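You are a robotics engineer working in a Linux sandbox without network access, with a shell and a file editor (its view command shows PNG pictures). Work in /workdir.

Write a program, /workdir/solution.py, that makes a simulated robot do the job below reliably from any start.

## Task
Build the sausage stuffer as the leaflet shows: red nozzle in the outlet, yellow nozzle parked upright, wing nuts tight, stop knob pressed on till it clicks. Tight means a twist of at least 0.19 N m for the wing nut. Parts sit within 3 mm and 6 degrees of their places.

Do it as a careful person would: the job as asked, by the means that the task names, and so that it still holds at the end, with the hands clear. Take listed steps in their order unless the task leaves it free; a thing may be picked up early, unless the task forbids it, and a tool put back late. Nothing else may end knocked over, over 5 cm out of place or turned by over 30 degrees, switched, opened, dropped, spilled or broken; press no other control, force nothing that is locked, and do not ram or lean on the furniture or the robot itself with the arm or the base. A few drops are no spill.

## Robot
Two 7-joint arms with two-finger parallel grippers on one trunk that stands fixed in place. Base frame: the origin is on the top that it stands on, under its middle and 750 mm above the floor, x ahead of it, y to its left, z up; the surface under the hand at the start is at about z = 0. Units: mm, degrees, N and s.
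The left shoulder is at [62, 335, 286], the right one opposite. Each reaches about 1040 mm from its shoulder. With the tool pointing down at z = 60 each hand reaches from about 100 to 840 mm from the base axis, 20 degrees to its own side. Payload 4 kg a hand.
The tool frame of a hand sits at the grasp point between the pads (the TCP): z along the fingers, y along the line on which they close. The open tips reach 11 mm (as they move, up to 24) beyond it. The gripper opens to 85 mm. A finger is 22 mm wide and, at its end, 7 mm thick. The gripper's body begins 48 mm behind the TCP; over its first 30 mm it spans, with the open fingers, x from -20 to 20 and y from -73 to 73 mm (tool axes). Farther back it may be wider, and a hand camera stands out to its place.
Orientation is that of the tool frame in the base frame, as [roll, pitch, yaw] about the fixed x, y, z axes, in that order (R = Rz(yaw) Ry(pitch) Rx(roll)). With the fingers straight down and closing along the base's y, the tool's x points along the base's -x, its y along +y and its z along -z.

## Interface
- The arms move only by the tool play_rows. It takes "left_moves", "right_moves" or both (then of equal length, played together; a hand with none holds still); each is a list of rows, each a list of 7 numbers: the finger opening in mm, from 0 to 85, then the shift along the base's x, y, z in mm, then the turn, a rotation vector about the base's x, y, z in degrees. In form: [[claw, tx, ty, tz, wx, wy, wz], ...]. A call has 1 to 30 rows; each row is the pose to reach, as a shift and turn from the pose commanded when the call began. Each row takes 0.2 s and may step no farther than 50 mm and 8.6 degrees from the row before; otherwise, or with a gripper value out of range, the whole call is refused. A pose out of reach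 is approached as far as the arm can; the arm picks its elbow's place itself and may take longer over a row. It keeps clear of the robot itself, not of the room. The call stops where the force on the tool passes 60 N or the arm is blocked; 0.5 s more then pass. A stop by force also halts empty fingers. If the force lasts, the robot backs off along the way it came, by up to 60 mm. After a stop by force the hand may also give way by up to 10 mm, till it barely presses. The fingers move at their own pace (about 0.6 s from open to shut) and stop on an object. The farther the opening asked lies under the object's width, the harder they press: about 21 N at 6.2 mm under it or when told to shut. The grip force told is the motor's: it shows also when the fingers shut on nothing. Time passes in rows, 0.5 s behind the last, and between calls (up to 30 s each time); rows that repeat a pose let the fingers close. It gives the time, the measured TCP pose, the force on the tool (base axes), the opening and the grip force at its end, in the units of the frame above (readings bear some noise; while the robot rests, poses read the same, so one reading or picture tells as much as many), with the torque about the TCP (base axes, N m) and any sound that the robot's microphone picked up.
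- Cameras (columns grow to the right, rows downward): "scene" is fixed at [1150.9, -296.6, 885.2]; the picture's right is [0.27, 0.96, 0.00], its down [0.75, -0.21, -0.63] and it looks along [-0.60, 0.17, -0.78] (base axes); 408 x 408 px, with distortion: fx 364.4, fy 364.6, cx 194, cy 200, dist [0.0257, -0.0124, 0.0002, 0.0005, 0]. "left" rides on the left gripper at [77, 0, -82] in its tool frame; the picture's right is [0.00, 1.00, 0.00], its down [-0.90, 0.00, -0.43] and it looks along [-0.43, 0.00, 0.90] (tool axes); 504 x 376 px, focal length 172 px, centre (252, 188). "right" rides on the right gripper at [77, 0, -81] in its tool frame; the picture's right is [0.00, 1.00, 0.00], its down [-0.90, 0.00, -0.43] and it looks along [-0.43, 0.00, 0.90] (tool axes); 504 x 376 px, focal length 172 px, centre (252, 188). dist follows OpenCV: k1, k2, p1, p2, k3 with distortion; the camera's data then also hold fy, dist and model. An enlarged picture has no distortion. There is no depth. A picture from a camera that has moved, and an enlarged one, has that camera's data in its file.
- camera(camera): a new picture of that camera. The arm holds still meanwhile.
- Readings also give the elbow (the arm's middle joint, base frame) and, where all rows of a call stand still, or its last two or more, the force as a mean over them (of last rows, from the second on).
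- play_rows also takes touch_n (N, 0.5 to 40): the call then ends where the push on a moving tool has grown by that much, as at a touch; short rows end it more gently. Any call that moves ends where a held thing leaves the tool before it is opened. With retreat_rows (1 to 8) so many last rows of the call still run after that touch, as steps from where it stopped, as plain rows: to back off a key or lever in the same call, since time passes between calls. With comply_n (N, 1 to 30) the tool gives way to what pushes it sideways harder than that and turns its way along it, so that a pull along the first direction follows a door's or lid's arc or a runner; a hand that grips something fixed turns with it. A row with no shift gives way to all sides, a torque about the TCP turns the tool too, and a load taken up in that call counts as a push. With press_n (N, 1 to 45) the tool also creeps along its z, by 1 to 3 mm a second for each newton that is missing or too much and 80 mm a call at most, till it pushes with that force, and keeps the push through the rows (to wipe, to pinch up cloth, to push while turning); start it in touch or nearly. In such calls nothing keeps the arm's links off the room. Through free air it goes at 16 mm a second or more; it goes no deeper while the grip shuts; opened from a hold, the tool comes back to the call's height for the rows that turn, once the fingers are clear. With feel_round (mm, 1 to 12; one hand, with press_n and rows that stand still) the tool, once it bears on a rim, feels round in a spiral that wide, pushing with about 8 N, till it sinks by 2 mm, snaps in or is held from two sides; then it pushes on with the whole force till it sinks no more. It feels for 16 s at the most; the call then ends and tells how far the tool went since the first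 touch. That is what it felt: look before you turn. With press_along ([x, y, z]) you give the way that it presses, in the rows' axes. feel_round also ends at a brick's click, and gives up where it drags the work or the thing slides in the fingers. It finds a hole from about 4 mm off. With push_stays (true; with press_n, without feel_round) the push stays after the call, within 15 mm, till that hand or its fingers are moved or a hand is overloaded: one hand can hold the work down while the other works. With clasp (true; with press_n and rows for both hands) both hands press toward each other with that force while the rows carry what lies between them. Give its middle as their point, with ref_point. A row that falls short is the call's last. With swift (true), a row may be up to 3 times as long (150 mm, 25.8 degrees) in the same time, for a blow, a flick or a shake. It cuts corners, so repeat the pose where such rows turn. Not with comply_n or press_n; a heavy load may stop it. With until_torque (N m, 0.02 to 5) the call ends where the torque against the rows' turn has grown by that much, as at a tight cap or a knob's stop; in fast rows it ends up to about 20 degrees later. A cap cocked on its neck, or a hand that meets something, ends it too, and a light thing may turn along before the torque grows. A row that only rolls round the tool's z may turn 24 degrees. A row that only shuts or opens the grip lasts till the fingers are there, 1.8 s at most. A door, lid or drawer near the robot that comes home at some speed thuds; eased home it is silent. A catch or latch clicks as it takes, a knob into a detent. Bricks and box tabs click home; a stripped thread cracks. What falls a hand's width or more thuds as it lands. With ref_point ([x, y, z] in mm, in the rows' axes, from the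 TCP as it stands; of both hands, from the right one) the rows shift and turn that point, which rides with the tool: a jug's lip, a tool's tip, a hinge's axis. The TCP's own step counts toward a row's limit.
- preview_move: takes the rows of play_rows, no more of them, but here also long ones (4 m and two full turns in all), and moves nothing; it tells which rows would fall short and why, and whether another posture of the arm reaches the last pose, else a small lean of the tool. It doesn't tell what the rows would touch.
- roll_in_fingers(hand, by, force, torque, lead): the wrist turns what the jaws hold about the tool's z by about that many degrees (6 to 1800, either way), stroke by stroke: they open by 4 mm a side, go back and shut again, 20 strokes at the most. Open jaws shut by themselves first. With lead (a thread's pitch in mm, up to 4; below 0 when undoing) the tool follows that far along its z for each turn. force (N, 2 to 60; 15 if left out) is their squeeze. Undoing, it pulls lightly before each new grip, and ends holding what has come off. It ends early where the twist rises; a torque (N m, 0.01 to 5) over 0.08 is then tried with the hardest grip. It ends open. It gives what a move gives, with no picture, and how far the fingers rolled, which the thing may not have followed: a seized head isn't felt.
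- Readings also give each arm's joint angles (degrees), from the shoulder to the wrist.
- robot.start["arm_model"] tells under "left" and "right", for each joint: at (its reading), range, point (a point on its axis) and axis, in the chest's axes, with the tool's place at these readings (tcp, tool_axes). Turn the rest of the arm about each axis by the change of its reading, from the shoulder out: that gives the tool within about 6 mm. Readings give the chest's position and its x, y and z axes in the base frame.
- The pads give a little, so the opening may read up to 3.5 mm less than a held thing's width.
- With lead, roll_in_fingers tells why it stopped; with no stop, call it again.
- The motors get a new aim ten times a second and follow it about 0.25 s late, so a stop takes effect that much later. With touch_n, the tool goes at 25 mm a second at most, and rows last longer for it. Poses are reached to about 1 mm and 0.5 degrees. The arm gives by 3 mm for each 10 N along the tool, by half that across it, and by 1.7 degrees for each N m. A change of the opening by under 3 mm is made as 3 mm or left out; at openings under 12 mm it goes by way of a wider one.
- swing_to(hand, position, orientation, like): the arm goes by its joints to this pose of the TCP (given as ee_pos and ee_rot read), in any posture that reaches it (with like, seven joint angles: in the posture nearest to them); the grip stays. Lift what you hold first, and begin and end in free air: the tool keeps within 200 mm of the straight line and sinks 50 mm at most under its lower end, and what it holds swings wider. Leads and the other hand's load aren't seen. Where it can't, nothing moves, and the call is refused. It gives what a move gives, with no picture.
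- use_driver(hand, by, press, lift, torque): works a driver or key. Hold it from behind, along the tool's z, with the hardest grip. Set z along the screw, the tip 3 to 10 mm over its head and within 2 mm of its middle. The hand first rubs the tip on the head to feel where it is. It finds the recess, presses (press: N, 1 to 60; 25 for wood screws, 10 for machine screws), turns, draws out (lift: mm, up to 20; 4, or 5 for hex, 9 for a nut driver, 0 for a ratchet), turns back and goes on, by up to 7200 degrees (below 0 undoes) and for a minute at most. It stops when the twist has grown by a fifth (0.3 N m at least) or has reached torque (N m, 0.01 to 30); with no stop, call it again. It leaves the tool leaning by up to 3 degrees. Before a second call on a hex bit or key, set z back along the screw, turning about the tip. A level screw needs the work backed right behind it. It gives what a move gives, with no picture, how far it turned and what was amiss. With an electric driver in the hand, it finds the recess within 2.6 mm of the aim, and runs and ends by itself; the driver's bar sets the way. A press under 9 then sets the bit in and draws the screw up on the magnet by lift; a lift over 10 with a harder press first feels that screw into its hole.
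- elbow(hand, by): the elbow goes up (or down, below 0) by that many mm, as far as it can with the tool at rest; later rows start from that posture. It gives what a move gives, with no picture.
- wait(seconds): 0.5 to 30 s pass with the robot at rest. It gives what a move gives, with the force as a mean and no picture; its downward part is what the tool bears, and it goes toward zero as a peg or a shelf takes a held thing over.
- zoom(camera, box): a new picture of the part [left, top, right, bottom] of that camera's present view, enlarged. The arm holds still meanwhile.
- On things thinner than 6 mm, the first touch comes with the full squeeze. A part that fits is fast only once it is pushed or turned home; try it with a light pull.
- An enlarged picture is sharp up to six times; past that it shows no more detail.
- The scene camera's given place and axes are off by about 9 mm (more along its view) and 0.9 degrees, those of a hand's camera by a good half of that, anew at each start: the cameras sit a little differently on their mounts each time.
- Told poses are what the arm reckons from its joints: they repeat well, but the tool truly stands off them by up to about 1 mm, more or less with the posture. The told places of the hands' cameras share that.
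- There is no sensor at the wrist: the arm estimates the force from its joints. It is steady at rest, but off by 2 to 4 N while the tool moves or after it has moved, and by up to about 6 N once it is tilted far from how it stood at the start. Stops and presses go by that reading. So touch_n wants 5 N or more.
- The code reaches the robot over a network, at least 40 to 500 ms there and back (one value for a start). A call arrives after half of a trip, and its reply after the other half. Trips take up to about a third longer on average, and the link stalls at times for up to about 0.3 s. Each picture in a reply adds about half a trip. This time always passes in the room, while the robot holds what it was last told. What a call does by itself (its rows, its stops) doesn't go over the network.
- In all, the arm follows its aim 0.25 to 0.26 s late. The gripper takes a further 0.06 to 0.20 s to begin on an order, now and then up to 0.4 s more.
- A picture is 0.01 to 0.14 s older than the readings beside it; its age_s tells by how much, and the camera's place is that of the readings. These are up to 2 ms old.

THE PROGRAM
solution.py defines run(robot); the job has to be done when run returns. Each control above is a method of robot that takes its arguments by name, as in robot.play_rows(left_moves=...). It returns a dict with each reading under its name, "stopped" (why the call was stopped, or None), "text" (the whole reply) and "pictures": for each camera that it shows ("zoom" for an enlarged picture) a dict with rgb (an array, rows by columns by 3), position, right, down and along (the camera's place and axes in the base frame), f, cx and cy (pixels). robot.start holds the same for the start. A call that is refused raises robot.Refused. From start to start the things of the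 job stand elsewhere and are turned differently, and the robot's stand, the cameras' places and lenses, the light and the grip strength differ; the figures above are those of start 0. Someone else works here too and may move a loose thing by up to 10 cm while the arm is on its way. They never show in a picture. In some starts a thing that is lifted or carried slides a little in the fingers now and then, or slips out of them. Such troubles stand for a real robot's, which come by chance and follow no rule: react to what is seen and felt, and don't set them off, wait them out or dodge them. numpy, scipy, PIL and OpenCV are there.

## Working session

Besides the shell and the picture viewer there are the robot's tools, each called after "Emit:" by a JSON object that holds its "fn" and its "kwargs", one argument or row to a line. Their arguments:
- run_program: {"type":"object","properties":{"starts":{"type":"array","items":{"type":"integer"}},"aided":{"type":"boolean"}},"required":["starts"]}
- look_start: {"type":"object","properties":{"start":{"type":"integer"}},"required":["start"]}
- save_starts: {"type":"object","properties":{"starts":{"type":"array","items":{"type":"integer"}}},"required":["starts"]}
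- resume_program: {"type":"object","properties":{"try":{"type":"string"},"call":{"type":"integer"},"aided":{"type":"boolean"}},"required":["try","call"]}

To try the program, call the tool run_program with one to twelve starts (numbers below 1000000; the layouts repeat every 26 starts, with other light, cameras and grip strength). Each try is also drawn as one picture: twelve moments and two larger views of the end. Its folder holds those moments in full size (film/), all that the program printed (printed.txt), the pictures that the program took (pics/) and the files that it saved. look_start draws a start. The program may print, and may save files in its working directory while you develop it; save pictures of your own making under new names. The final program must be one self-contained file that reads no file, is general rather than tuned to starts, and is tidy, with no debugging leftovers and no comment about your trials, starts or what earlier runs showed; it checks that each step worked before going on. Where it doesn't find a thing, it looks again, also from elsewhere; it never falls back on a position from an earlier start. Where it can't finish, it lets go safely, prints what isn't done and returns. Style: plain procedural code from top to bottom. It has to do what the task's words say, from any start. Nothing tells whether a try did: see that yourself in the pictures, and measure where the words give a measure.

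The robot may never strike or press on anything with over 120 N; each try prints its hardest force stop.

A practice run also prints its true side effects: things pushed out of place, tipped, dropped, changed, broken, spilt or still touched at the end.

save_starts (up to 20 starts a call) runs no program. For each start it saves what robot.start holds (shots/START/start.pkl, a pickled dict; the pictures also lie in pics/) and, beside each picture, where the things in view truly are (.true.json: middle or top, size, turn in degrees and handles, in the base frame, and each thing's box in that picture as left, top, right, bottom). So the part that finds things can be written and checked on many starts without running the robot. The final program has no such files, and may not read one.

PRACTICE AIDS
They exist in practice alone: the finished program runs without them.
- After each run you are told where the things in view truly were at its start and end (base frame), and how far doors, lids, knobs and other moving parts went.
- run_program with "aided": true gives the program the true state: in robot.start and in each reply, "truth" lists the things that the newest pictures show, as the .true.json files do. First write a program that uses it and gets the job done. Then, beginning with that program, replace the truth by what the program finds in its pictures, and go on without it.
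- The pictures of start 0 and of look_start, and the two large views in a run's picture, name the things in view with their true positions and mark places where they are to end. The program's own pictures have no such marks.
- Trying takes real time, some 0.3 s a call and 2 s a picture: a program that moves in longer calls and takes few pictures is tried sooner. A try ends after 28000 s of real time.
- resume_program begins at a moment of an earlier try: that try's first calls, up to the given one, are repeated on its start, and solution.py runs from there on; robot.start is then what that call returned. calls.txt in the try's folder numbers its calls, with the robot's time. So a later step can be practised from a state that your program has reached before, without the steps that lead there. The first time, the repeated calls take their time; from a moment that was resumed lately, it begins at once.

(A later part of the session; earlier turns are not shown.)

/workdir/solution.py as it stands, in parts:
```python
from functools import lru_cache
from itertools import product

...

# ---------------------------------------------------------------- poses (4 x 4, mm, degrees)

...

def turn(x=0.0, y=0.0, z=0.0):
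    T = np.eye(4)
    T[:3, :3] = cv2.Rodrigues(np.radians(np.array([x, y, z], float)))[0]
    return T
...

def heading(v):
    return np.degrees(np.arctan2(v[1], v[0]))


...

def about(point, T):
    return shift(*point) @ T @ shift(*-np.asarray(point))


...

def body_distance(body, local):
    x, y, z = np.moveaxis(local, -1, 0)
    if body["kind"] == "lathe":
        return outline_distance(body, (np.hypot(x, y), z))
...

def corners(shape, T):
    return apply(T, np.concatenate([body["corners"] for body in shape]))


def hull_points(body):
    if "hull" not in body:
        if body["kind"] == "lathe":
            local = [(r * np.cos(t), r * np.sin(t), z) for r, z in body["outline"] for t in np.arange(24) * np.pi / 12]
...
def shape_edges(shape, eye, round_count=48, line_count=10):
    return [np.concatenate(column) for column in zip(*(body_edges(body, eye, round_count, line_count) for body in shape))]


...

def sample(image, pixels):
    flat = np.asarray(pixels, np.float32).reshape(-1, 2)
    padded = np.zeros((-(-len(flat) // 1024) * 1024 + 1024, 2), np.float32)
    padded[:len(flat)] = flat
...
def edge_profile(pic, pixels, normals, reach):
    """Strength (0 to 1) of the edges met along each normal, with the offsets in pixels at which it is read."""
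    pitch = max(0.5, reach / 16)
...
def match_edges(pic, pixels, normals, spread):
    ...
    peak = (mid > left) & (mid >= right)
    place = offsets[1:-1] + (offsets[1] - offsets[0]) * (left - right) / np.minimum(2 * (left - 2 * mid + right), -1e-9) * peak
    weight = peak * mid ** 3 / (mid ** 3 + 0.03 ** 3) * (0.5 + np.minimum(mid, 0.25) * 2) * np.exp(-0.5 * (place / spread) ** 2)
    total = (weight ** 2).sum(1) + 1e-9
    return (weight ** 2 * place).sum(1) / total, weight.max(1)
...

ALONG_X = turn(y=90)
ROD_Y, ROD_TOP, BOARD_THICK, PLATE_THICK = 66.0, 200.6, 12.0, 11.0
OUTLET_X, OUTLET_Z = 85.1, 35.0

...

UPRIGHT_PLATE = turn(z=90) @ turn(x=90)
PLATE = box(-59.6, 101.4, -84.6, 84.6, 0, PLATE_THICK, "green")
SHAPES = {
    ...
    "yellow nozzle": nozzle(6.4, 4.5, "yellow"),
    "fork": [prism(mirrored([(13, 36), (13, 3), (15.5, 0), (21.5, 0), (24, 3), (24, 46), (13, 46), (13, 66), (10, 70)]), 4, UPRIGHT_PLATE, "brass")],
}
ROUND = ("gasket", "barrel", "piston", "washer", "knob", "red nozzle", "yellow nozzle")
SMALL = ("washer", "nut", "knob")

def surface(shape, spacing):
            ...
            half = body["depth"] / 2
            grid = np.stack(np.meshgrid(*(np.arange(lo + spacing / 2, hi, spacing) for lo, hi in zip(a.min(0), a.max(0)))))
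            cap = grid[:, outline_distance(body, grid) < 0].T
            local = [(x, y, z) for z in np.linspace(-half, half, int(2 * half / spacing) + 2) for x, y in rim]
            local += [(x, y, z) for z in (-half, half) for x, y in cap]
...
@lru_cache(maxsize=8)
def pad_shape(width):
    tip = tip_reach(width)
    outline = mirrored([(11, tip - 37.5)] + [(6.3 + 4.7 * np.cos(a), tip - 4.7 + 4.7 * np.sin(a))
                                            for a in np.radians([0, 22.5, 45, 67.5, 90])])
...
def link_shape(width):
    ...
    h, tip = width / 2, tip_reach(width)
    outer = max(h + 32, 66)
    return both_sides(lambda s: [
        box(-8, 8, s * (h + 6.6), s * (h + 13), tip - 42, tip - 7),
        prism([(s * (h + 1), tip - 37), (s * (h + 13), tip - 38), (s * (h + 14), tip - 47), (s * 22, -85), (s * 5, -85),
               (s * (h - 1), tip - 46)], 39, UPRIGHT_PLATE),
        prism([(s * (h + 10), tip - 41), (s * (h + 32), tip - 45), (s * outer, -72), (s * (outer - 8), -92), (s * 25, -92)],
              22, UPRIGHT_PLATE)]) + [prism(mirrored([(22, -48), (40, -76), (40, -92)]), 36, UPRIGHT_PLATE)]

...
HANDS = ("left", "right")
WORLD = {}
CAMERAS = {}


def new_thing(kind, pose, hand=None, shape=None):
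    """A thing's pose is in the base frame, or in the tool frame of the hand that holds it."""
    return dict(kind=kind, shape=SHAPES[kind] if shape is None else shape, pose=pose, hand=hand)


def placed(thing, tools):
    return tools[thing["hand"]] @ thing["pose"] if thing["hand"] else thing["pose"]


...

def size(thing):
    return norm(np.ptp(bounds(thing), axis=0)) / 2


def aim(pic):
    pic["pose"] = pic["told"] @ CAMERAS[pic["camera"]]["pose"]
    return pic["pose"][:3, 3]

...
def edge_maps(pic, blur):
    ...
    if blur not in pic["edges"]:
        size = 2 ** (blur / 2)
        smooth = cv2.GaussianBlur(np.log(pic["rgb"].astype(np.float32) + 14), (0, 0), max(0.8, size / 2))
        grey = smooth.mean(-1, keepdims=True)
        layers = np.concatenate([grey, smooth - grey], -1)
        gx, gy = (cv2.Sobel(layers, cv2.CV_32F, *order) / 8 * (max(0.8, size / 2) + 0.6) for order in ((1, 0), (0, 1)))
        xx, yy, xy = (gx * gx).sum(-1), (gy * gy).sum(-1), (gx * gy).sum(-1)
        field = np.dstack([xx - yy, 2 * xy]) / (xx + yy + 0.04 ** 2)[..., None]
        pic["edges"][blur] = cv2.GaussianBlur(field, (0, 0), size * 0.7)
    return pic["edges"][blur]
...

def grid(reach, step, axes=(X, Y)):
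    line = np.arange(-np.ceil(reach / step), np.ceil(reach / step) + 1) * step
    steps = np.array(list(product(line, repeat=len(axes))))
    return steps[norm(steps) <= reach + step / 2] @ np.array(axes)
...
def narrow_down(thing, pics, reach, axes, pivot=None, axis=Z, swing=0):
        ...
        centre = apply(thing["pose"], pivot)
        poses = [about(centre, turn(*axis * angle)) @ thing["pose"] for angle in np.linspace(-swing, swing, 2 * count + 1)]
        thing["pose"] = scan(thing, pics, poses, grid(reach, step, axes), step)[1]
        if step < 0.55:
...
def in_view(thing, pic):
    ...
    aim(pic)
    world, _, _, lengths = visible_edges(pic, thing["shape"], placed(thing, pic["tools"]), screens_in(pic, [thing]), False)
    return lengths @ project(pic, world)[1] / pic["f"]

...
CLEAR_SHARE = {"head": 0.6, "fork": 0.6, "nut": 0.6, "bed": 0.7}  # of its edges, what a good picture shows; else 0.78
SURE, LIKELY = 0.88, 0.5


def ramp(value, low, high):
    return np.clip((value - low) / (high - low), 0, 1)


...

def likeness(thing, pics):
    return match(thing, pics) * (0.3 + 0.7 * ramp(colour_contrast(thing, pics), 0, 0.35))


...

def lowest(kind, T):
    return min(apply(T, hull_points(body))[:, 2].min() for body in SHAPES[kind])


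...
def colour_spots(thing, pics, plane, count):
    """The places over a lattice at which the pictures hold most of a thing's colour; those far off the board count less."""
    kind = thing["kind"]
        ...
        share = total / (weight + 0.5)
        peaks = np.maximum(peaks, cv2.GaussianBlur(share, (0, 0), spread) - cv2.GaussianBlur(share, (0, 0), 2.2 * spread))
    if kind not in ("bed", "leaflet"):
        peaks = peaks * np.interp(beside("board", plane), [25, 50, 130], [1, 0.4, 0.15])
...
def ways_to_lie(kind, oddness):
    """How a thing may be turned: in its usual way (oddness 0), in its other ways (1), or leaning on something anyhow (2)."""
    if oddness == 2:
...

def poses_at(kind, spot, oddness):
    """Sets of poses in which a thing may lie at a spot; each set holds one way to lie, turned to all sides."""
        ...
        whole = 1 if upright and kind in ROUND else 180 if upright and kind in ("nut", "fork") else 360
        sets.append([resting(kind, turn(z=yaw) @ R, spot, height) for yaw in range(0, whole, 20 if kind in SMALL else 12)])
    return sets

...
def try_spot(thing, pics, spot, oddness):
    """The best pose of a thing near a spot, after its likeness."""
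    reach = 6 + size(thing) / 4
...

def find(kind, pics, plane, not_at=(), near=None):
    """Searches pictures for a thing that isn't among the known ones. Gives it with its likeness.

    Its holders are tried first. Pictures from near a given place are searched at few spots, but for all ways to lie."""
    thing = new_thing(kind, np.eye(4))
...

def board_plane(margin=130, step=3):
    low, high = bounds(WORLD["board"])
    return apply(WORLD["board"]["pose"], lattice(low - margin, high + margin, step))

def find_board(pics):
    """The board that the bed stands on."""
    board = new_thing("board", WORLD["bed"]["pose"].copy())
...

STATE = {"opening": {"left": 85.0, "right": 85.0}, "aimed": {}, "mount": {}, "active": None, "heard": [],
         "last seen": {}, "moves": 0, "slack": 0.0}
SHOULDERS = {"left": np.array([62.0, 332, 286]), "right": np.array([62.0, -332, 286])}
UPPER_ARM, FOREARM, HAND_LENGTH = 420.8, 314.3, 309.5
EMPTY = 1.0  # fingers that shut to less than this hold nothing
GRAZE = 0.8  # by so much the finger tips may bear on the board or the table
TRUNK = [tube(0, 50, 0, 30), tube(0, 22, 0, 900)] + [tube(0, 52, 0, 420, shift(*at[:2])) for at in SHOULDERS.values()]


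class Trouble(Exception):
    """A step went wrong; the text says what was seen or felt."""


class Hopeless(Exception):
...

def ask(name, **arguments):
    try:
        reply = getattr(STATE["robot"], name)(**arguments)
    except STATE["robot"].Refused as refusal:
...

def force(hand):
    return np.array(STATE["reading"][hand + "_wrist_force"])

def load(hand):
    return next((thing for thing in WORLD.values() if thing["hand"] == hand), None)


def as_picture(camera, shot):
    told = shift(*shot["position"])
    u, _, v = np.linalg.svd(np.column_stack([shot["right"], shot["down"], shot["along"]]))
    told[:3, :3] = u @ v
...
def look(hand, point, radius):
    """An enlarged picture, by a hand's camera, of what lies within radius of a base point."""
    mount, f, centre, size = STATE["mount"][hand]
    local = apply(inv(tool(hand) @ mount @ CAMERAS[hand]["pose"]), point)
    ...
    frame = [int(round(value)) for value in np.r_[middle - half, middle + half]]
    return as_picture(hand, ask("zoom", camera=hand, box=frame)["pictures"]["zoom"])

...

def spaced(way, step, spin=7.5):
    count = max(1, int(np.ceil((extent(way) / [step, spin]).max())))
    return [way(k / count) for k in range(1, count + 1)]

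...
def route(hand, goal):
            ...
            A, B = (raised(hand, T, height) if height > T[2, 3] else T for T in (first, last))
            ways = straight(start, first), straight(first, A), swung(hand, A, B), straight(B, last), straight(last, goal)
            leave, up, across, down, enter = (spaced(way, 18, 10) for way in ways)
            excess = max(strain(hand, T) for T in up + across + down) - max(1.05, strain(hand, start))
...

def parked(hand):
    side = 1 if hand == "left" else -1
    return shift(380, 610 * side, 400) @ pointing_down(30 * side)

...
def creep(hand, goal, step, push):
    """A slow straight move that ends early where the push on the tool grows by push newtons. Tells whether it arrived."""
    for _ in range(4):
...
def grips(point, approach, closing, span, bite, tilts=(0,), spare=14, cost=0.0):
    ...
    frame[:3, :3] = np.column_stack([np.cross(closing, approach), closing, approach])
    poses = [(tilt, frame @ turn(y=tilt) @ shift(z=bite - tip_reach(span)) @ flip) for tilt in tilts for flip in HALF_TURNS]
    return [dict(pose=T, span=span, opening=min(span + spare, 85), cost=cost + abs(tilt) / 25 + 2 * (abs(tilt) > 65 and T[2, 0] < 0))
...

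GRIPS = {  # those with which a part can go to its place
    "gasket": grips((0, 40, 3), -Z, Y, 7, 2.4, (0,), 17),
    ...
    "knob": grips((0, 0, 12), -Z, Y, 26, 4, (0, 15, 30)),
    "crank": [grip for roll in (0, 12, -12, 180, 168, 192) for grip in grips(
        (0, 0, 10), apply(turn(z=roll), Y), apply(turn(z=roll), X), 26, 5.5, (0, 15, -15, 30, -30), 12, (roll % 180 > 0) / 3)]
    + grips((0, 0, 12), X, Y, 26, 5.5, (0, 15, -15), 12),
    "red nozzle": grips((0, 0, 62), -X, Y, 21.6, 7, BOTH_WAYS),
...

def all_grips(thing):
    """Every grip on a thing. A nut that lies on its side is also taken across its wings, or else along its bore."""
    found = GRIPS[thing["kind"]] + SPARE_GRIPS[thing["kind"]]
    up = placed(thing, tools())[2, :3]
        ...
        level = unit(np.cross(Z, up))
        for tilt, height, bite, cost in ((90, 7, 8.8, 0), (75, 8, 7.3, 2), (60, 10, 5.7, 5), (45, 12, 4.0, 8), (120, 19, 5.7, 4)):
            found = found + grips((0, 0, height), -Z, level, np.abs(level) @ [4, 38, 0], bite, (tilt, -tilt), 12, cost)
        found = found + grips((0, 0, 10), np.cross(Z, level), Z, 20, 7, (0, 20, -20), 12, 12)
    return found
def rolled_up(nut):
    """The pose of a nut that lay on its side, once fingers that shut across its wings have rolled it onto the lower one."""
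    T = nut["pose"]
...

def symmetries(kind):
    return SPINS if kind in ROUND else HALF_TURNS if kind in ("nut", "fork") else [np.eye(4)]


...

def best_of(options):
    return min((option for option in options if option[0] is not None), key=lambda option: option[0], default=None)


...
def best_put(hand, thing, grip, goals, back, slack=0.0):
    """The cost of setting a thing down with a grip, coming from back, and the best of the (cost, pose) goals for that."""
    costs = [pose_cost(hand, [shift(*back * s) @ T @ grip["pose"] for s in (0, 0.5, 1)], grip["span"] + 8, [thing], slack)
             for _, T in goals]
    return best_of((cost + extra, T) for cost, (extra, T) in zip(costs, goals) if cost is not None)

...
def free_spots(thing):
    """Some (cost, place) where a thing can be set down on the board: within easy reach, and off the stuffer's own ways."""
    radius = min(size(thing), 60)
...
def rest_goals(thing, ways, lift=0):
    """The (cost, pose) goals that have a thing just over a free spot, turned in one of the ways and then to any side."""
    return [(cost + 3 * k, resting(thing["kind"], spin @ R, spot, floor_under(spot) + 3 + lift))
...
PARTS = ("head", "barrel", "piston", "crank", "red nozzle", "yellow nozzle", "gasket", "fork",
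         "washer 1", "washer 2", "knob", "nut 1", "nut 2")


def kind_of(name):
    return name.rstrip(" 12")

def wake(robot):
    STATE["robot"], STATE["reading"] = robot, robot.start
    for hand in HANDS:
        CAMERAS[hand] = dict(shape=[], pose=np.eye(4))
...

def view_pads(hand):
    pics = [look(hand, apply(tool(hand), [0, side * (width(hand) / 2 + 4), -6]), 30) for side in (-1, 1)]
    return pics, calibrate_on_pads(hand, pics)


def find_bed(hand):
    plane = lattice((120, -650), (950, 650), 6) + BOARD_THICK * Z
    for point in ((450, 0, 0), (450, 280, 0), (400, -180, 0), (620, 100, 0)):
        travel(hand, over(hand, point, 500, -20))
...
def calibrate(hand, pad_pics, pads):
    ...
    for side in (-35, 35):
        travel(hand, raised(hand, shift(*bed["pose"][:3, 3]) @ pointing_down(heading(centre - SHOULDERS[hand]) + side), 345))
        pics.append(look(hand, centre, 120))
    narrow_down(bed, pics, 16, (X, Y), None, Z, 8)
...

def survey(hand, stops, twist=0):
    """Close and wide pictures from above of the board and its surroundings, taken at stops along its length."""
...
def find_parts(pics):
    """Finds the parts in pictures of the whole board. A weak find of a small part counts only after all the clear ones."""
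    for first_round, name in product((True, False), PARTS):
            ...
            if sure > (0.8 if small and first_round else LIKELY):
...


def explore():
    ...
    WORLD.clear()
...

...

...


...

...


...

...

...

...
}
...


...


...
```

```bash
cd /workdir && rm -rf src_pre && cp -r src src_pre && cp solution.py /tmp/pre.py && python3 - <<'EOF'
from ed import *
# ---- geo
sub('geo','from functools import lru_cache\n','''"""Builds the sausage stuffer in the order of its leaflet.

The program keeps a model, WORLD, with the shape and pose of each thing. The hand cameras find the things and correct
their poses by fitting the edges of the shapes to the pictures; grips and paths are chosen against this model. Each part
is taken, lined up with its seat by sight, slid home by feel and then looked at again. After a mishap the program takes
stock and goes on from how things then stand.

Units are mm, degrees and newtons. Poses are 4 x 4 matrices, in the base frame unless said otherwise.
"""
from functools import lru_cache
''')
sub('geo','poses (4 x 4, mm, degrees)','poses')
sub('geo','''def turn(x=0.0, y=0.0, z=0.0):
''','''def turn(x=0.0, y=0.0, z=0.0):
    """The pose that turns by a rotation vector."""
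''')
sub('geo','''def heading(v):
''','''def heading(v):
    """The direction of a vector as seen from above, as an angle from x."""
''')
sub('geo','''def about(point, T):
''','''def about(point, T):
    """The turn T, made about a point."""
''')
sub('geo','''def body_distance(body, local):
''','''def body_distance(body, local):
    """Signed distance of points, given in a body's own frame, from that body."""
''')
sub('geo','''def corners(shape, T):
''','''def corners(shape, T):
    """The corners of the boxes round a shape's bodies, with the shape at the pose T."""
''')
sub('geo','''def hull_points(body):
''','''def hull_points(body):
    """Points, in the shape's frame, that span a body's convex hull."""
''')
sub('geo','''    return [np.concatenate(column) for column in zip(*(body_edges(body, eye, round_count, line_count) for body in shape))]
''','''    edges = [body_edges(body, eye, round_count, line_count) for body in shape]
    return [np.concatenate(column) for column in zip(*edges)]
''')
sub('geo','''def sample(image, pixels):
''','''def sample(image, pixels):
    """The values of an image at an array of pixel places."""
''')
between('geo','    place = offsets[1:-1] + (offsets[1]','    total = (weight','''    summit = (offsets[1] - offsets[0]) * (left - right) / np.minimum(2 * (left - 2 * mid + right), -1e-9)
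    place = offsets[1:-1] + summit * peak
    clearness = peak * mid ** 3 / (mid ** 3 + 0.03 ** 3) * (0.5 + np.minimum(mid, 0.25) * 2)
    weight = clearness * np.exp(-0.5 * (place / spread) ** 2)
''')
sub('geo','"""Strength (0 to 1) of the edges met','"""Strength of the edges met')
# ---- parts
sub('parts','''ALONG_X = turn(y=90)
''','''ALONG_X = turn(y=90)
UPRIGHT_PLATE = turn(z=90) @ turn(x=90)
''')
sub('parts','''UPRIGHT_PLATE = turn(z=90) @ turn(x=90)
PLATE =''','''# The bed's frame lies under the barrel's axis, with x toward the outlet; the board and its holders share it.
PLATE =''')
sub('parts','''    "fork": [prism(mirrored([(13, 36), (13, 3), (15.5, 0), (21.5, 0), (24, 3), (24, 46), (13, 46), (13, 66), (10, 70)]), 4, UPRIGHT_PLATE, "brass")],''',
'''    "fork": [prism(mirrored([(13, 36), (13, 3), (15.5, 0), (21.5, 0), (24, 3), (24, 46), (13, 46), (13, 66), (10, 70)]),
                   4, UPRIGHT_PLATE, "brass")],''')
sub('parts','''            grid = np.stack(np.meshgrid(*(np.arange(lo + spacing / 2, hi, spacing) for lo, hi in zip(a.min(0), a.max(0)))))
            cap = grid[:, outline_distance(body, grid) < 0].T
''','''            lines = [np.arange(low + spacing / 2, high, spacing) for low, high in zip(a.min(0), a.max(0))]
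            mesh = np.stack(np.meshgrid(*lines))
            cap = mesh[:, outline_distance(body, mesh) < 0].T
''')
sub('parts','''        prism([(s * (h + 10), tip - 41), (s * (h + 32), tip - 45), (s * outer, -72), (s * (outer - 8), -92), (s * 25, -92)],
              22, UPRIGHT_PLATE)]) + [prism(mirrored([(22, -48), (40, -76), (40, -92)]), 36, UPRIGHT_PLATE)]''','''        prism([(s * (h + 10), tip - 41), (s * (h + 32), tip - 45), (s * outer, -72), (s * (outer - 8), -92),
               (s * 25, -92)], 22, UPRIGHT_PLATE)]) + [palm]''')
sub('parts','''    outer = max(h + 32, 66)
''','''    outer = max(h + 32, 66)
    palm = prism(mirrored([(22, -48), (40, -76), (40, -92)]), 36, UPRIGHT_PLATE)
''')
sub('parts','''def pad_shape(width):
''','''def pad_shape(width):
    """The pads and finger tips, in the tool frame."""
''')
# ---- see
sub('see','''WORLD = {}
CAMERAS = {}
''','''WORLD = {}  # the things whose place is known, by name
CAMERAS = {}  # for each hand, the pose by which its camera stands off its told place
''')
sub('see','''    """A thing's pose is in the base frame, or in the tool frame of the hand that holds it."""
''','''    """A thing. Its pose is in the base frame, or in the tool frame of the hand that holds it.

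    Later it may get a "seat" (its pose in the bed's frame, once it is on the stuffer) and be marked as "done" (seen in
    its place) or as "doubtful" (to be looked at from near by)."""
''')
sub('see','''def placed(thing, tools):
''','''def placed(thing, tools):
    """A thing's pose in the base frame, given the poses of both tools."""
''')
sub('see','''def size(thing):
''','''def size(thing):
    """The radius of a ball round a thing."""
''')
sub('see','''def aim(pic):
''','''def aim(pic):
    """Brings the pose of a picture's camera up to date. Gives the place of the eye."""
''')
sub('see','''def grid(reach, step, axes=(X, Y)):
''','''def grid(reach, step, axes=(X, Y)):
    """Shifts along some axes, a step apart, that fill a ball."""
''')
sub('see','''        poses = [about(centre, turn(*axis * angle)) @ thing["pose"] for angle in np.linspace(-swing, swing, 2 * count + 1)]
''','''        angles = np.linspace(-swing, swing, 2 * count + 1)
        poses = [about(centre, turn(*axis * angle)) @ thing["pose"] for angle in angles]
''')
sub('see','''    world, _, _, lengths = visible_edges(pic, thing["shape"], placed(thing, pic["tools"]), screens_in(pic, [thing]), False)
''','''    T = placed(thing, pic["tools"])
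    world, _, _, lengths = visible_edges(pic, thing["shape"], T, screens_in(pic, [thing]), False)
''')
sub('see','''        size = 2 ** (blur / 2)
        smooth = cv2.GaussianBlur(np.log(pic["rgb"].astype(np.float32) + 14), (0, 0), max(0.8, size / 2))
''','''        smear = 2 ** (blur / 2)
        sigma = max(0.8, smear / 2)
        smooth = cv2.GaussianBlur(np.log(pic["rgb"].astype(np.float32) + 14), (0, 0), sigma)
''')
sub('see','/ 8 * (max(0.8, size / 2) + 0.6) for','/ 8 * (sigma + 0.6) for')
sub('see','(0, 0), size * 0.7)','(0, 0), smear * 0.7)')
# ---- find
sub('find','''SURE, LIKELY = 0.88, 0.5
''','''SURE, LIKELY = 0.88, 0.5  # degrees of likeness
''')
sub('find','''def ramp(value, low, high):
''','''def ramp(value, low, high):
    """0 at low, 1 at high, and level beyond both."""
''')
sub('find','''def likeness(thing, pics):
''','''def likeness(thing, pics):
    """How well the pictures' edges and colours together bear a thing's pose out."""
''')
sub('find','''"""The places over a lattice at which the pictures hold most of a thing's colour; those far off the board count less."""''','''"""The places of a lattice where the pictures hold most of a thing's colour. Far off the board it counts less."""''')
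sub('find','''        peaks = np.maximum(peaks, cv2.GaussianBlur(share, (0, 0), spread) - cv2.GaussianBlur(share, (0, 0), 2.2 * spread))
''','''        blobs = cv2.GaussianBlur(share, (0, 0), spread) - cv2.GaussianBlur(share, (0, 0), 2.2 * spread)
        peaks = np.maximum(peaks, blobs)
''')
between('find','''    """How a thing may be turned: in its usual''','def poses_at','''    """How a thing may be turned: as usual (oddness 0), in its other ways (1), or leaning on something anyhow (2)."""
    usual, *others = RESTS[kind]
    if oddness == 0:
        return [usual]
    if oddness == 1:
        return others + [turn(y=14) @ usual, turn(x=14) @ usual]
    return [turn(y=-tilt) @ turn(z=side) for tilt in range(10, 180, 20)
            for side in np.arange(0, 1 if kind in ROUND else 180, 22 / np.sin(np.radians(tilt)))]


''')
sub('find','''        sets.append([resting(kind, turn(z=yaw) @ R, spot, height) for yaw in range(0, whole, 20 if kind in SMALL else 12)])
''','''        yaws = range(0, whole, 20 if kind in SMALL else 12)
        sets.append([resting(kind, turn(z=yaw) @ R, spot, height) for yaw in yaws])
''')
between('find','''    """The best pose of a thing near a spot, after its likeness."""''','def find(kind','''    """The likeness and the pose that a thing has at best near a spot."""
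    reach = 6 + size(thing) / 4
    views = showing(pics, spot, -30)[:3]
    sigma = ([2, 2, 0.7, 1, 1, 4], [3, 3, 3, 5, 5, 5], [3, 3, 3, 12, 12, 12])[oddness]
    spreads = (2.2, 1.6) * (oddness == 2) + (1.2, 0.7, 0.5, 0.3)
    best = 0.0, thing["pose"]
    if not views:
        return best
    shifts = grid(reach, reach / 7)
    tries = [scan(thing, views, poses, shifts, reach / 7) for poses in poses_at(thing["kind"], spot, oddness)]
    for _, thing["pose"] in sorted(tries, key=lambda found: -found[0])[:8 if oddness == 2 else 3]:
        narrow_down(thing, views, reach / 4, (X, Y), apply(thing["pose"], np.mean(bounds(thing), axis=0)), Z, 10)
        fit([([thing], sigma)], views, spreads)
        for thing["pose"] in look_alikes(thing):
            sure = likeness(thing, views) * (0.92 if oddness else 1)
            if sure > best[0]:
                best = sure, thing["pose"]
    return best


''')
sub('find','''    Its holders are tried first. Pictures from near a given place are searched at few spots, but for all ways to lie."""''','''    Its holders are tried first. Pictures from near a given place are searched at few spots, for all ways to lie."""''')
sub('find','''def board_plane(margin=130, step=3):
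''','''def board_plane(margin=130, step=3):
    """A lattice of base points over the board and a margin round it."""
''')
sub('find','''    """The board that the bed stands on."""''','''    """The board that the bed stands on, and its match."""''')
sub('find','''def lowest(kind, T):
''','''def lowest(kind, T):
    """The height of a thing's lowest point, with the thing at the pose T."""
''')
# ---- arm
between('arm','STATE = {"opening"','SHOULDERS =','''STATE = {
    "robot": None,
    "reading": None,  # the robot's last reply
    "heard": [],  # the sounds that it told of
    "mount": {},  # for each hand, its camera's place, focal length, centre and picture size
    "opening": {"left": 85.0, "right": 85.0},  # what the fingers were last told
    "aimed": {},  # the poses that the tools were last told
    "active": None,  # the hand that is not parked
    "last seen": {},  # the last places of parts that are lost
    "moves": 0,  # how often the present part has been dealt with
    "slack": 0.0,  # by how much a grip on the present part may cut into the room that the hand keeps
}
''')
between('arm','def force(hand):','def load(hand):','')
sub('dbg','def p6(T)','''def force(hand): return np.array(STATE["reading"][hand + "_wrist_force"])
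def p6(T)''')
sub('arm','''def ask(name, **arguments):
''','''def ask(name, **arguments):
    """Calls one of the robot's controls and keeps its readings."""
''')
sub('arm','''def load(hand):
''','''def load(hand):
    """The thing that a hand holds, if any."""
''')
sub('arm','''def as_picture(camera, shot):
''','''def as_picture(camera, shot):
    """A picture with its camera's data, how the hands stood, and room for the maps that are made from it."""
''')
between('arm','    mount, f, centre, size = STATE["mount"][hand]','    return as_picture(hand, ask','''    mount, f, centre, whole = STATE["mount"][hand]
    local = apply(inv(tool(hand) @ mount @ CAMERAS[hand]["pose"]), point)
    depth = max(local[2], 30)
    wanted = radius * f / depth * np.hypot(1, norm(local[:2]) / depth)
    half = np.clip(wanted, whole[1] / 12, whole[1] / 2) * whole / whole[1]
    pixel = np.clip(local[:2] / depth * f + centre, half, whole - half)
    frame = [int(round(value)) for value in np.r_[pixel - half, pixel + half]]
''')
sub('arm','''            ways = straight(start, first), straight(first, A), swung(hand, A, B), straight(B, last), straight(last, goal)
''','''            ways = (straight(start, first), straight(first, A), swung(hand, A, B),
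                    straight(B, last), straight(last, goal))
''')
sub('arm','"""A slow straight move that ends early where the push on the tool grows by push newtons. Tells whether it arrived."""','"""A slow straight move that ends early where the force on the tool grows by push. Tells whether it arrived."""')
sub('arm','''def spaced(way, step, spin=7.5):
''','''def spaced(way, step, spin=7.5):
    """Evenly spaced poses along a way, at most step mm and spin degrees apart."""
''')
sub('arm','''def parked(hand):
''','''def parked(hand):
    """The pose, high and off to its own side, at which a hand waits."""
''')
# ---- grip
between('grip','    poses = [(tilt, frame @ turn(y=tilt)','GRIPS = {  # those','''    found = []
    for tilt, flip in product(tilts, HALF_TURNS):
        T = frame @ turn(y=tilt) @ shift(z=bite - tip_reach(span)) @ flip
        extra = 2 * (abs(tilt) > 65 and T[2, 0] < 0)
        found.append(dict(pose=T, span=span, opening=min(span + spare, 85), cost=cost + abs(tilt) / 25 + extra))
    return found


def hub_grips(roll):
    """Grips across the crank's hub that come from the side of its arm, rolled about the hub's axis."""
    approach, closing = apply(turn(z=roll), [Y, X])
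    return grips((0, 0, 10), approach, closing, 26, 5.5, (0, 15, -15, 30, -30), 12, (roll % 180 > 0) / 3)


''')
between('grip','''    "crank": [grip for roll in (0, 12''','''    + grips((0, 0, 12), X, Y''','''    "crank": [grip for roll in (0, 12, -12, 180, 168, 192) for grip in hub_grips(roll)]
''')
between('grip','        for tilt, height, bite, cost in ((90','        found = found + grips((0, 0, 10), np.cross','''        span = np.abs(level) @ [4, 38, 0]
        for tilt, height, bite, cost in WING_GRIPS:
            found = found + grips((0, 0, height), -Z, level, span, bite, (tilt, -tilt), 12, cost)
''')
sub('grip','''

def all_grips(thing):''','''WING_GRIPS = (  # tilt, height, bite and cost of grips across the wings of a nut that lies on its side
    (90, 7, 8.8, 0), (75, 8, 7.3, 2), (60, 10, 5.7, 5), (45, 12, 4.0, 8), (120, 19, 5.7, 4))


def all_grips(thing):''')
sub('grip','"""The pose of a nut that lay on its side, once fingers that shut across its wings have rolled it onto the lower one."""','"""The pose of a nut that lay on its side, once fingers shutting across its wings have rolled it onto one."""')
between('grip','''    """The cost of setting a thing down with a grip, coming''','    return best_of((cost + extra','''    """The cost of setting a thing down with a grip, coming from back, and the best of the (cost, pose) goals."""
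    ways = [[shift(*back * share) @ T @ grip["pose"] for share in (0, 0.5, 1)] for _, T in goals]
    costs = [pose_cost(hand, poses, grip["span"] + 8, [thing], slack) for poses in ways]
''')
sub('grip','"""Some (cost, place) where a thing can be set down on the board: within easy reach, and off the stuffer\'s own ways."""','"""Some (cost, place) where a thing can be set down on the board: within easy reach, and off the stuffer."""')
sub('grip','"""The (cost, pose) goals that have a thing just over a free spot, turned in one of the ways and then to any side."""','"""The (cost, pose) goals that have a thing just over a free spot, lying in one of the ways, facing any side."""')
sub('grip','''def symmetries(kind):
''','''def symmetries(kind):
    """The spins about its own z that leave a thing as it is."""
''')
sub('grip','''def best_of(options):
''','''def best_of(options):
    """The cheapest of some options that begin with their cost; a cost of None rules an option out."""
''')
# ---- scene
sub('scene','''def wake(robot):
''','''def wake(robot):
    """Notes where the cameras ride and brings both arms into their plain posture."""
''')
sub('scene','''def view_pads(hand):
''','''def view_pads(hand):
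    """Sets a hand's camera roughly right by its own pads. Gives the pictures and the pads as a thing."""
''')
sub('scene','''def find_bed(hand):
''','''def find_bed(hand):
    """Looks for the stuffer's bed from high above, at one place of the table after the other."""
''')
sub('scene','''        travel(hand, raised(hand, shift(*bed["pose"][:3, 3]) @ pointing_down(heading(centre - SHOULDERS[hand]) + side), 345))
''','''        T = shift(*bed["pose"][:3, 3]) @ pointing_down(heading(centre - SHOULDERS[hand]) + side)
        travel(hand, raised(hand, T, 345))
''')
sub('scene','"""Finds the parts in pictures of the whole board. A weak find of a small part counts only after all the clear ones."""','"""Finds the parts in pictures of the whole board. A weak find of a small part counts only after all clear ones."""')
sub('scene','''                WORLD[name] = dict(thing, doubtful=sure < 0.65 or (small and (sure < 0.8 or thing["pose"][2, 2] < 0.99)))
''','''                tipped = thing["pose"][2, 2] < 0.99
                WORLD[name] = dict(thing, doubtful=(sure < 0.8 or tipped) if small else sure < 0.65)
''')
sub('scene','''        mine = [along for along in stops if nearer_hand(apply(WORLD["bed"]["pose"], [along, 0, 0])) == hand or hand == "right"]
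''','''        mine = share_of(hand, stops) if hand == HANDS[0] else list(stops)
''')
sub('scene','''def survey(hand, stops, twist=0):''','''def share_of(hand, stops):
    """Those of some stops along the board that lie nearer to this hand."""
    frame = WORLD.get("board", WORLD["bed"])["pose"]
    return [along for along in stops if nearer_hand(apply(frame, [along, 0, 0])) == hand]


def survey(hand, stops, twist=0):''')
sub('scene','"""Sets of pictures, taken one after the other: round a part\'s last place, then all over the board from ever other sides."""','"""Sets of pictures, taken as they are needed: round a part\'s last place, then of the board from several sides."""')
between('scene','    for twist, stops in ((0, (-360','        yield [pic for hand','''    for twist, stops in SWEEPS.items():
        shares = {hand: share_of(hand, stops) for hand in HANDS}
''')
sub('scene','''"washer 1", "washer 2", "knob", "nut 1", "nut 2")
''','''"washer 1", "washer 2", "knob", "nut 1", "nut 2")
SWEEPS = {  # for each twist of the camera, where along the board it stops for pictures
    0: (-360, -180, 0, 180, 360), 55: (-430, -270, -90, 90, 270, 430), -55: (-400, -200, 0, 200, 400)}
''')
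sub('scene','stops = [], [], {-360, -180, 0, 180, 360}','stops = [], [], set(SWEEPS[0])')
sub('scene','"""The hand and tool pose for a near view of a point, from off the stuffer and from elsewhere than earlier pictures."""','"""The hand and tool pose for a near view of a point, from off the stuffer and unlike the earlier pictures."""')
between('scene','            alike = sum(np.exp','    if not options:','''            alike = sum(np.exp(-angle_between(T[:3, 0], sight) / 40) for sight in sights)
            far = norm(apply(inv(T), point) - [-80, 0, 115])
            cost = cost + 5 * alike + far / 20 - T[:3, 0] @ outward + 0.7 * (hand != STATE["active"])
            options.append((cost, hand, T))
''')
sub('scene','''    options = []
    for hand, side, height in product''','''    sights = [(pic["pose"][:3, 3] - point) * [1, 1, 0] for pic in earlier]
    options = []
    for hand, side, height in product''')
sub('scene','''def forget(name):
''','''def forget(name):
    """Takes a part out of the model, so that it is searched for."""
''')
sub('scene','''def assembly():
''','''def assembly():
    """The bed and the parts that are on it."""
''')
sub('scene','''def follow_bed():
''','''def follow_bed():
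    """Moves the parts that are on the bed along with its pose."""
''')
# ---- job
between('job','PUSHED_AT = {','NUTS = (','''PUSHED_AT = {  # the parts that may need a last push, and where they get it, in their own frames
    "knob": (0, 0, 28), "crank": (-4, 0, 30.2), "red nozzle": (0, 0, 115), "fork": (0, 0, 70),
    "yellow nozzle": (0, 0, 115)}
''')
sub('job','PITCH = 1.4\n','PITCH = 1.4  # of the rods\' thread\n')
sub('job','''    return [(cost, shift(*way_of(name) * stop) @ seat_of(name) @ spin) for cost, spin in spins], way_of(name) * (first - stop)
''','''    goals = [(cost, shift(*way_of(name) * stop) @ seat_of(name) @ spin) for cost, spin in spins]
    return goals, way_of(name) * (first - stop)
''')
between('job','''    glide(hand, thing["pose"] @ grip["pose"] @ shift(z=-33))''','''    off = inv(tool(hand)) @ thing["pose"] @ grip["pose"]''','''    goal = thing["pose"] @ grip["pose"]
    glide(hand, goal @ shift(z=-33))
    if not creep(hand, goal, 4, 10) and norm((tool(hand) - goal)[:3, 3]) > 3.5:
        raise Trouble("the open fingers met something")
    confirm(name, hand, 3)
    goal = thing["pose"] @ grip["pose"]
    if norm((tool(hand) - goal)[:3, 3]) > 0.6:
        glide(hand, goal)
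''')
sub('job','''    off = inv(tool(hand)) @ thing["pose"] @ grip["pose"]''','''    off = inv(tool(hand)) @ goal''')
sub('job','''pose=inv(rolled_up(thing)) @ thing["pose"] @ grip["pose"])''','''pose=inv(rolled_up(thing)) @ goal)''')
sub('job','"""Sets a held part down on the board. If no goal can be reached, it is let go as upright as can be and tips to rest."""','"""Sets a held part down on the board. If no goal can be reached, it is let go as upright as can be."""')
between('job','''    """Moves a part to a free spot and stands it up''','    if plan and take(name, plan):','''    """Stands a part up at a free spot, or lays it so that this can be done next. Tells whether a grip was free."""
    thing = WORLD[name]
    allowed, goals = all_grips(thing), rest_goals(thing, RESTS[thing["kind"]][:1])
    lying = [(cost + 6, T) for cost, T in rest_goals(thing, [shift(*-thing["pose"][:3, 3]) @ facing_up(thing)])]
    plan = choose(thing, allowed, goals + lying if thing["kind"] in SMALL else goals, 25 * Z)
    if not plan and thing["kind"] not in SMALL:
        handy = [(hand, grip) for hand, grip in product(HANDS, allowed) if best_put(hand, thing, grip, goals, 25 * Z)]
        goals = []
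        for cost, T in lying:
            laid = dict(thing, pose=shift(z=-3.3) @ T)
            goals.append((cost if any(best_pick(hand, laid, grip) for hand, grip in handy) else cost + 20, T))
        plan = choose(thing, allowed, goals, 25 * Z)
''')
between('job','    ends = [apply(shift(*(back + 22','def pick_up(name)','''    poses = [shift(*(back + 22 * way_of(name)) * share) @ seat_of(name) for share in (0, 0.5, 1)]
    gap, nearest = nearest_loose(name, np.concatenate([apply(T, skin(thing["kind"], 6)[0]) for T in poses]))
    puts = (best_put(hand, thing, grip, goals, back) for grip, hand in product(GRIPS[thing["kind"]], HANDS))
    return nearest if gap < 8 or (gap < 90 and not any(puts)) else None


''')
between('job','''    hand, target = thing["hand"], WORLD[onto]''','''        glide(hand, T, 12)''','''    hand, target, way = thing["hand"], WORLD[onto], way_of(name)
    for looks in range(5):
        bed, way = WORLD["bed"]["pose"], way_of(name)
        astray = apply(target["seat"] @ inv(STEPS[onto]["seat"]), focus) - focus if onto in STEPS else np.zeros(3)
        wanted = shift(*bed[:3, :3] @ astray + way * (clear - STEPS[name]["stop"])) @ bed @ goal
        if looks and thing["kind"] in ANY_SPIN:
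            wanted = spun_like(wanted, placed(thing, tools())[:3, 0])
        T = wanted @ inv(thing["pose"])
        miss, tilt = (placed(thing, tools()) - wanted)[:3, 3], norm(rotvec(tool(hand) @ inv(T)))
        note('  miss', miss, tilt)  # dev
        if looks and norm(np.cross(miss, way)) < 0.25 + 0.1 * looks and tilt < 0.7:
            return
''')
sub('job','''    hand, target, way = thing["hand"], WORLD[onto], way_of(name)
''','''    hand, target = thing["hand"], WORLD[onto]
''')
sub('parts','''SMALL = ("washer"''','''ANY_SPIN = ROUND + ("nut",)  # these may sit in their places turned to any side
SMALL = ("washer"''')
between('job','''    seat = min((seat_of(name) @ spin for spin''','        seat = spun_like(seat','''    seats = [seat_of(name) @ spin for spin in symmetries(thing["kind"])]
    seat = min(seats, key=lambda T: norm(rotvec(inv(T) @ thing["pose"])))
    if thing["kind"] in ANY_SPIN:
''')
sub('job','''    return not thing.get("clicked") if name == "knob" else depth_of(name) > (1.5 if name == "crank" and "tamps" not in thing else 2.4)
''','''    if name == "knob":
        return not thing.get("clicked")
    return depth_of(name) > (1.5 if name == "crank" and "tamps" not in thing else 2.4)
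''')
sub('job','''if thing["kind"] in ROUND + ("nut",) else seat, 3, 3)''','''if thing["kind"] in ANY_SPIN else seat, 3, 3)''')
sub('job','''def mount(name):
''','''def mount(name):
    """Gets a part into its place."""
''')
sub('job','''def run(robot):
''','''def run(robot):
    """Finds the parts, puts them on in the leaflet's order, and takes the hands clear."""
''')
sub('job','''def grip_on(thing):
''','''def grip_on(thing):
    """How a held thing sits in the fingers, as a grip."""
''')
sub('job','''def rod_steps(kind, height, stop, beyond):
''','''def rod_steps(kind, height, stop, beyond):
    """The steps for a pair of parts that go onto the two rods."""
''')
sub('job','''def seat_of(name):
''','''def seat_of(name):
    """The pose in which a part is to end."""
''')
sub('job','''def way_of(name):
''','''def way_of(name):
    """The direction from which a part comes to its seat."""
''')
EOF
python3 build.py "geo parts see find arm grip scene job"; awk 'length>120' solution.py; wc solution.py
cat > replay.py <<'EOF'
# python3 replay.py program.py run_dir out.pkl : feeds the logged replies to a program and keeps its calls
import sys,pickle,numpy as np
prog,d,out=sys.argv[1:4]; log=pickle.load(open(f'/workdir/runs/{d}/log.pkl','rb')); calls=[]
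class End(BaseException): pass
class R:
    class Refused(Exception): pass
    start=pickle.load(open('/workdir/shots/%s/start.pkl'%d.split('start')[1],'rb'))
    def __getattr__(s,name):
        def f(**kw):
            i=len(calls); calls.append((name,kw))
            if i>=len(log) or log[i][0]!=name: raise End
            return log[i][2]
        return f
G={}; exec(compile(open(prog).read(),prog,'exec'),G)
try: G['run'](R())
except End: pass
def diff(a,b):
    if a[0]!=b[0] or a[1].keys()!=b[1].keys(): return 1e9
    m=0
    for k,v in a[1].items():
        if isinstance(v,str): m=max(m,1e9*(v!=b[1][k]))
        elif np.shape(v)!=np.shape(b[1][k]): return 1e9
        else: m=max(m,np.abs(np.array(v,float)-np.array(b[1][k],float)).max())
    return m
pickle.dump(calls,open(out,'wb'))
for label,ref in [('log',log)]+[(f,pickle.load(open(f,'rb'))) for f in sys.argv[4:]]:
    D=np.array([diff(a,b) for a,b in zip(calls,ref)]); print(d,label,len(calls),'of',len(ref),'max diff %.3g'%D.max(),'first >0.01 at',np.flatnonzero(D>0.01)[:3])
EOF
export OMP_NUM_THREADS=1 OPENBLAS_NUM_THREADS=1
(timeout 550 python3 replay.py /tmp/pre.py 033_start207 /tmp/a207.pkl > /tmp/a.txt 2>&1 &); timeout 550 python3 replay.py solution.py 033_start207 /tmp/b207.pkl; sleep 5; cat /tmp/a.txt
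```

```text
  2363  14624 108289 solution.py
gasket: it slipped out of the fingers
piston: it slipped out of the fingers
piston: it slipped out of the fingers
033_start207 log 160 of 536 max diff 1e+09 first >0.01 at [156 158 159]
```

```bash
cd /workdir; cat /tmp/a.txt; ps aux | grep -E "replay|python" | head; cat replay.py; wc -l solution.py
```

```text
agent    27228  0.0  0.0   7696  3260 ?        S    15:48   0:00 timeout 550 python3 replay.py /tmp/pre.py 033_start207 /tmp/a207.pkl
agent    27253  0.0  0.0   4320  2640 ?        S    15:50   0:00 grep -E replay|python
# python3 replay.py program.py run_dir out.pkl : feeds the logged replies to a program and keeps its calls
import sys,pickle,numpy as np
prog,d,out=sys.argv[1:4]; log=pickle.load(open(f'/workdir/runs/{d}/log.pkl','rb')); calls=[]
class End(BaseException): pass
class R:
    class Refused(Exception): pass
    start=pickle.load(open('/workdir/shots/%s/start.pkl'%d.split('start')[1],'rb'))
    def __getattr__(s,name):
        def f(**kw):
            i=len(calls); calls.append((name,kw))
            if i>=len(log) or log[i][0]!=name: raise End
            return log[i][2]
        return f
G={}; exec(compile(open(prog).read(),prog,'exec'),G)
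try: G['run'](R())
except End: pass
def diff(a,b):
    if a[0]!=b[0] or a[1].keys()!=b[1].keys(): return 1e9
    m=0
    for k,v in a[1].items():
        if isinstance(v,str): m=max(m,1e9*(v!=b[1][k]))
        elif np.shape(v)!=np.shape(b[1][k]): return 1e9
        else: m=max(m,np.abs(np.array(v,float)-np.array(b[1][k],float)).max())
    return m
pickle.dump(calls,open(out,'wb'))
for label,ref in [('log',log)]+[(f,pickle.load(open(f,'rb'))) for f in sys.argv[4:]]:
    D=np.array([diff(a,b) for a,b in zip(calls,ref)]); print(d,label,len(calls),'of',len(ref),'max diff %.3g'%D.max(),'first >0.01 at',np.flatnonzero(D>0.01)[:3])
2363 solution.py
```

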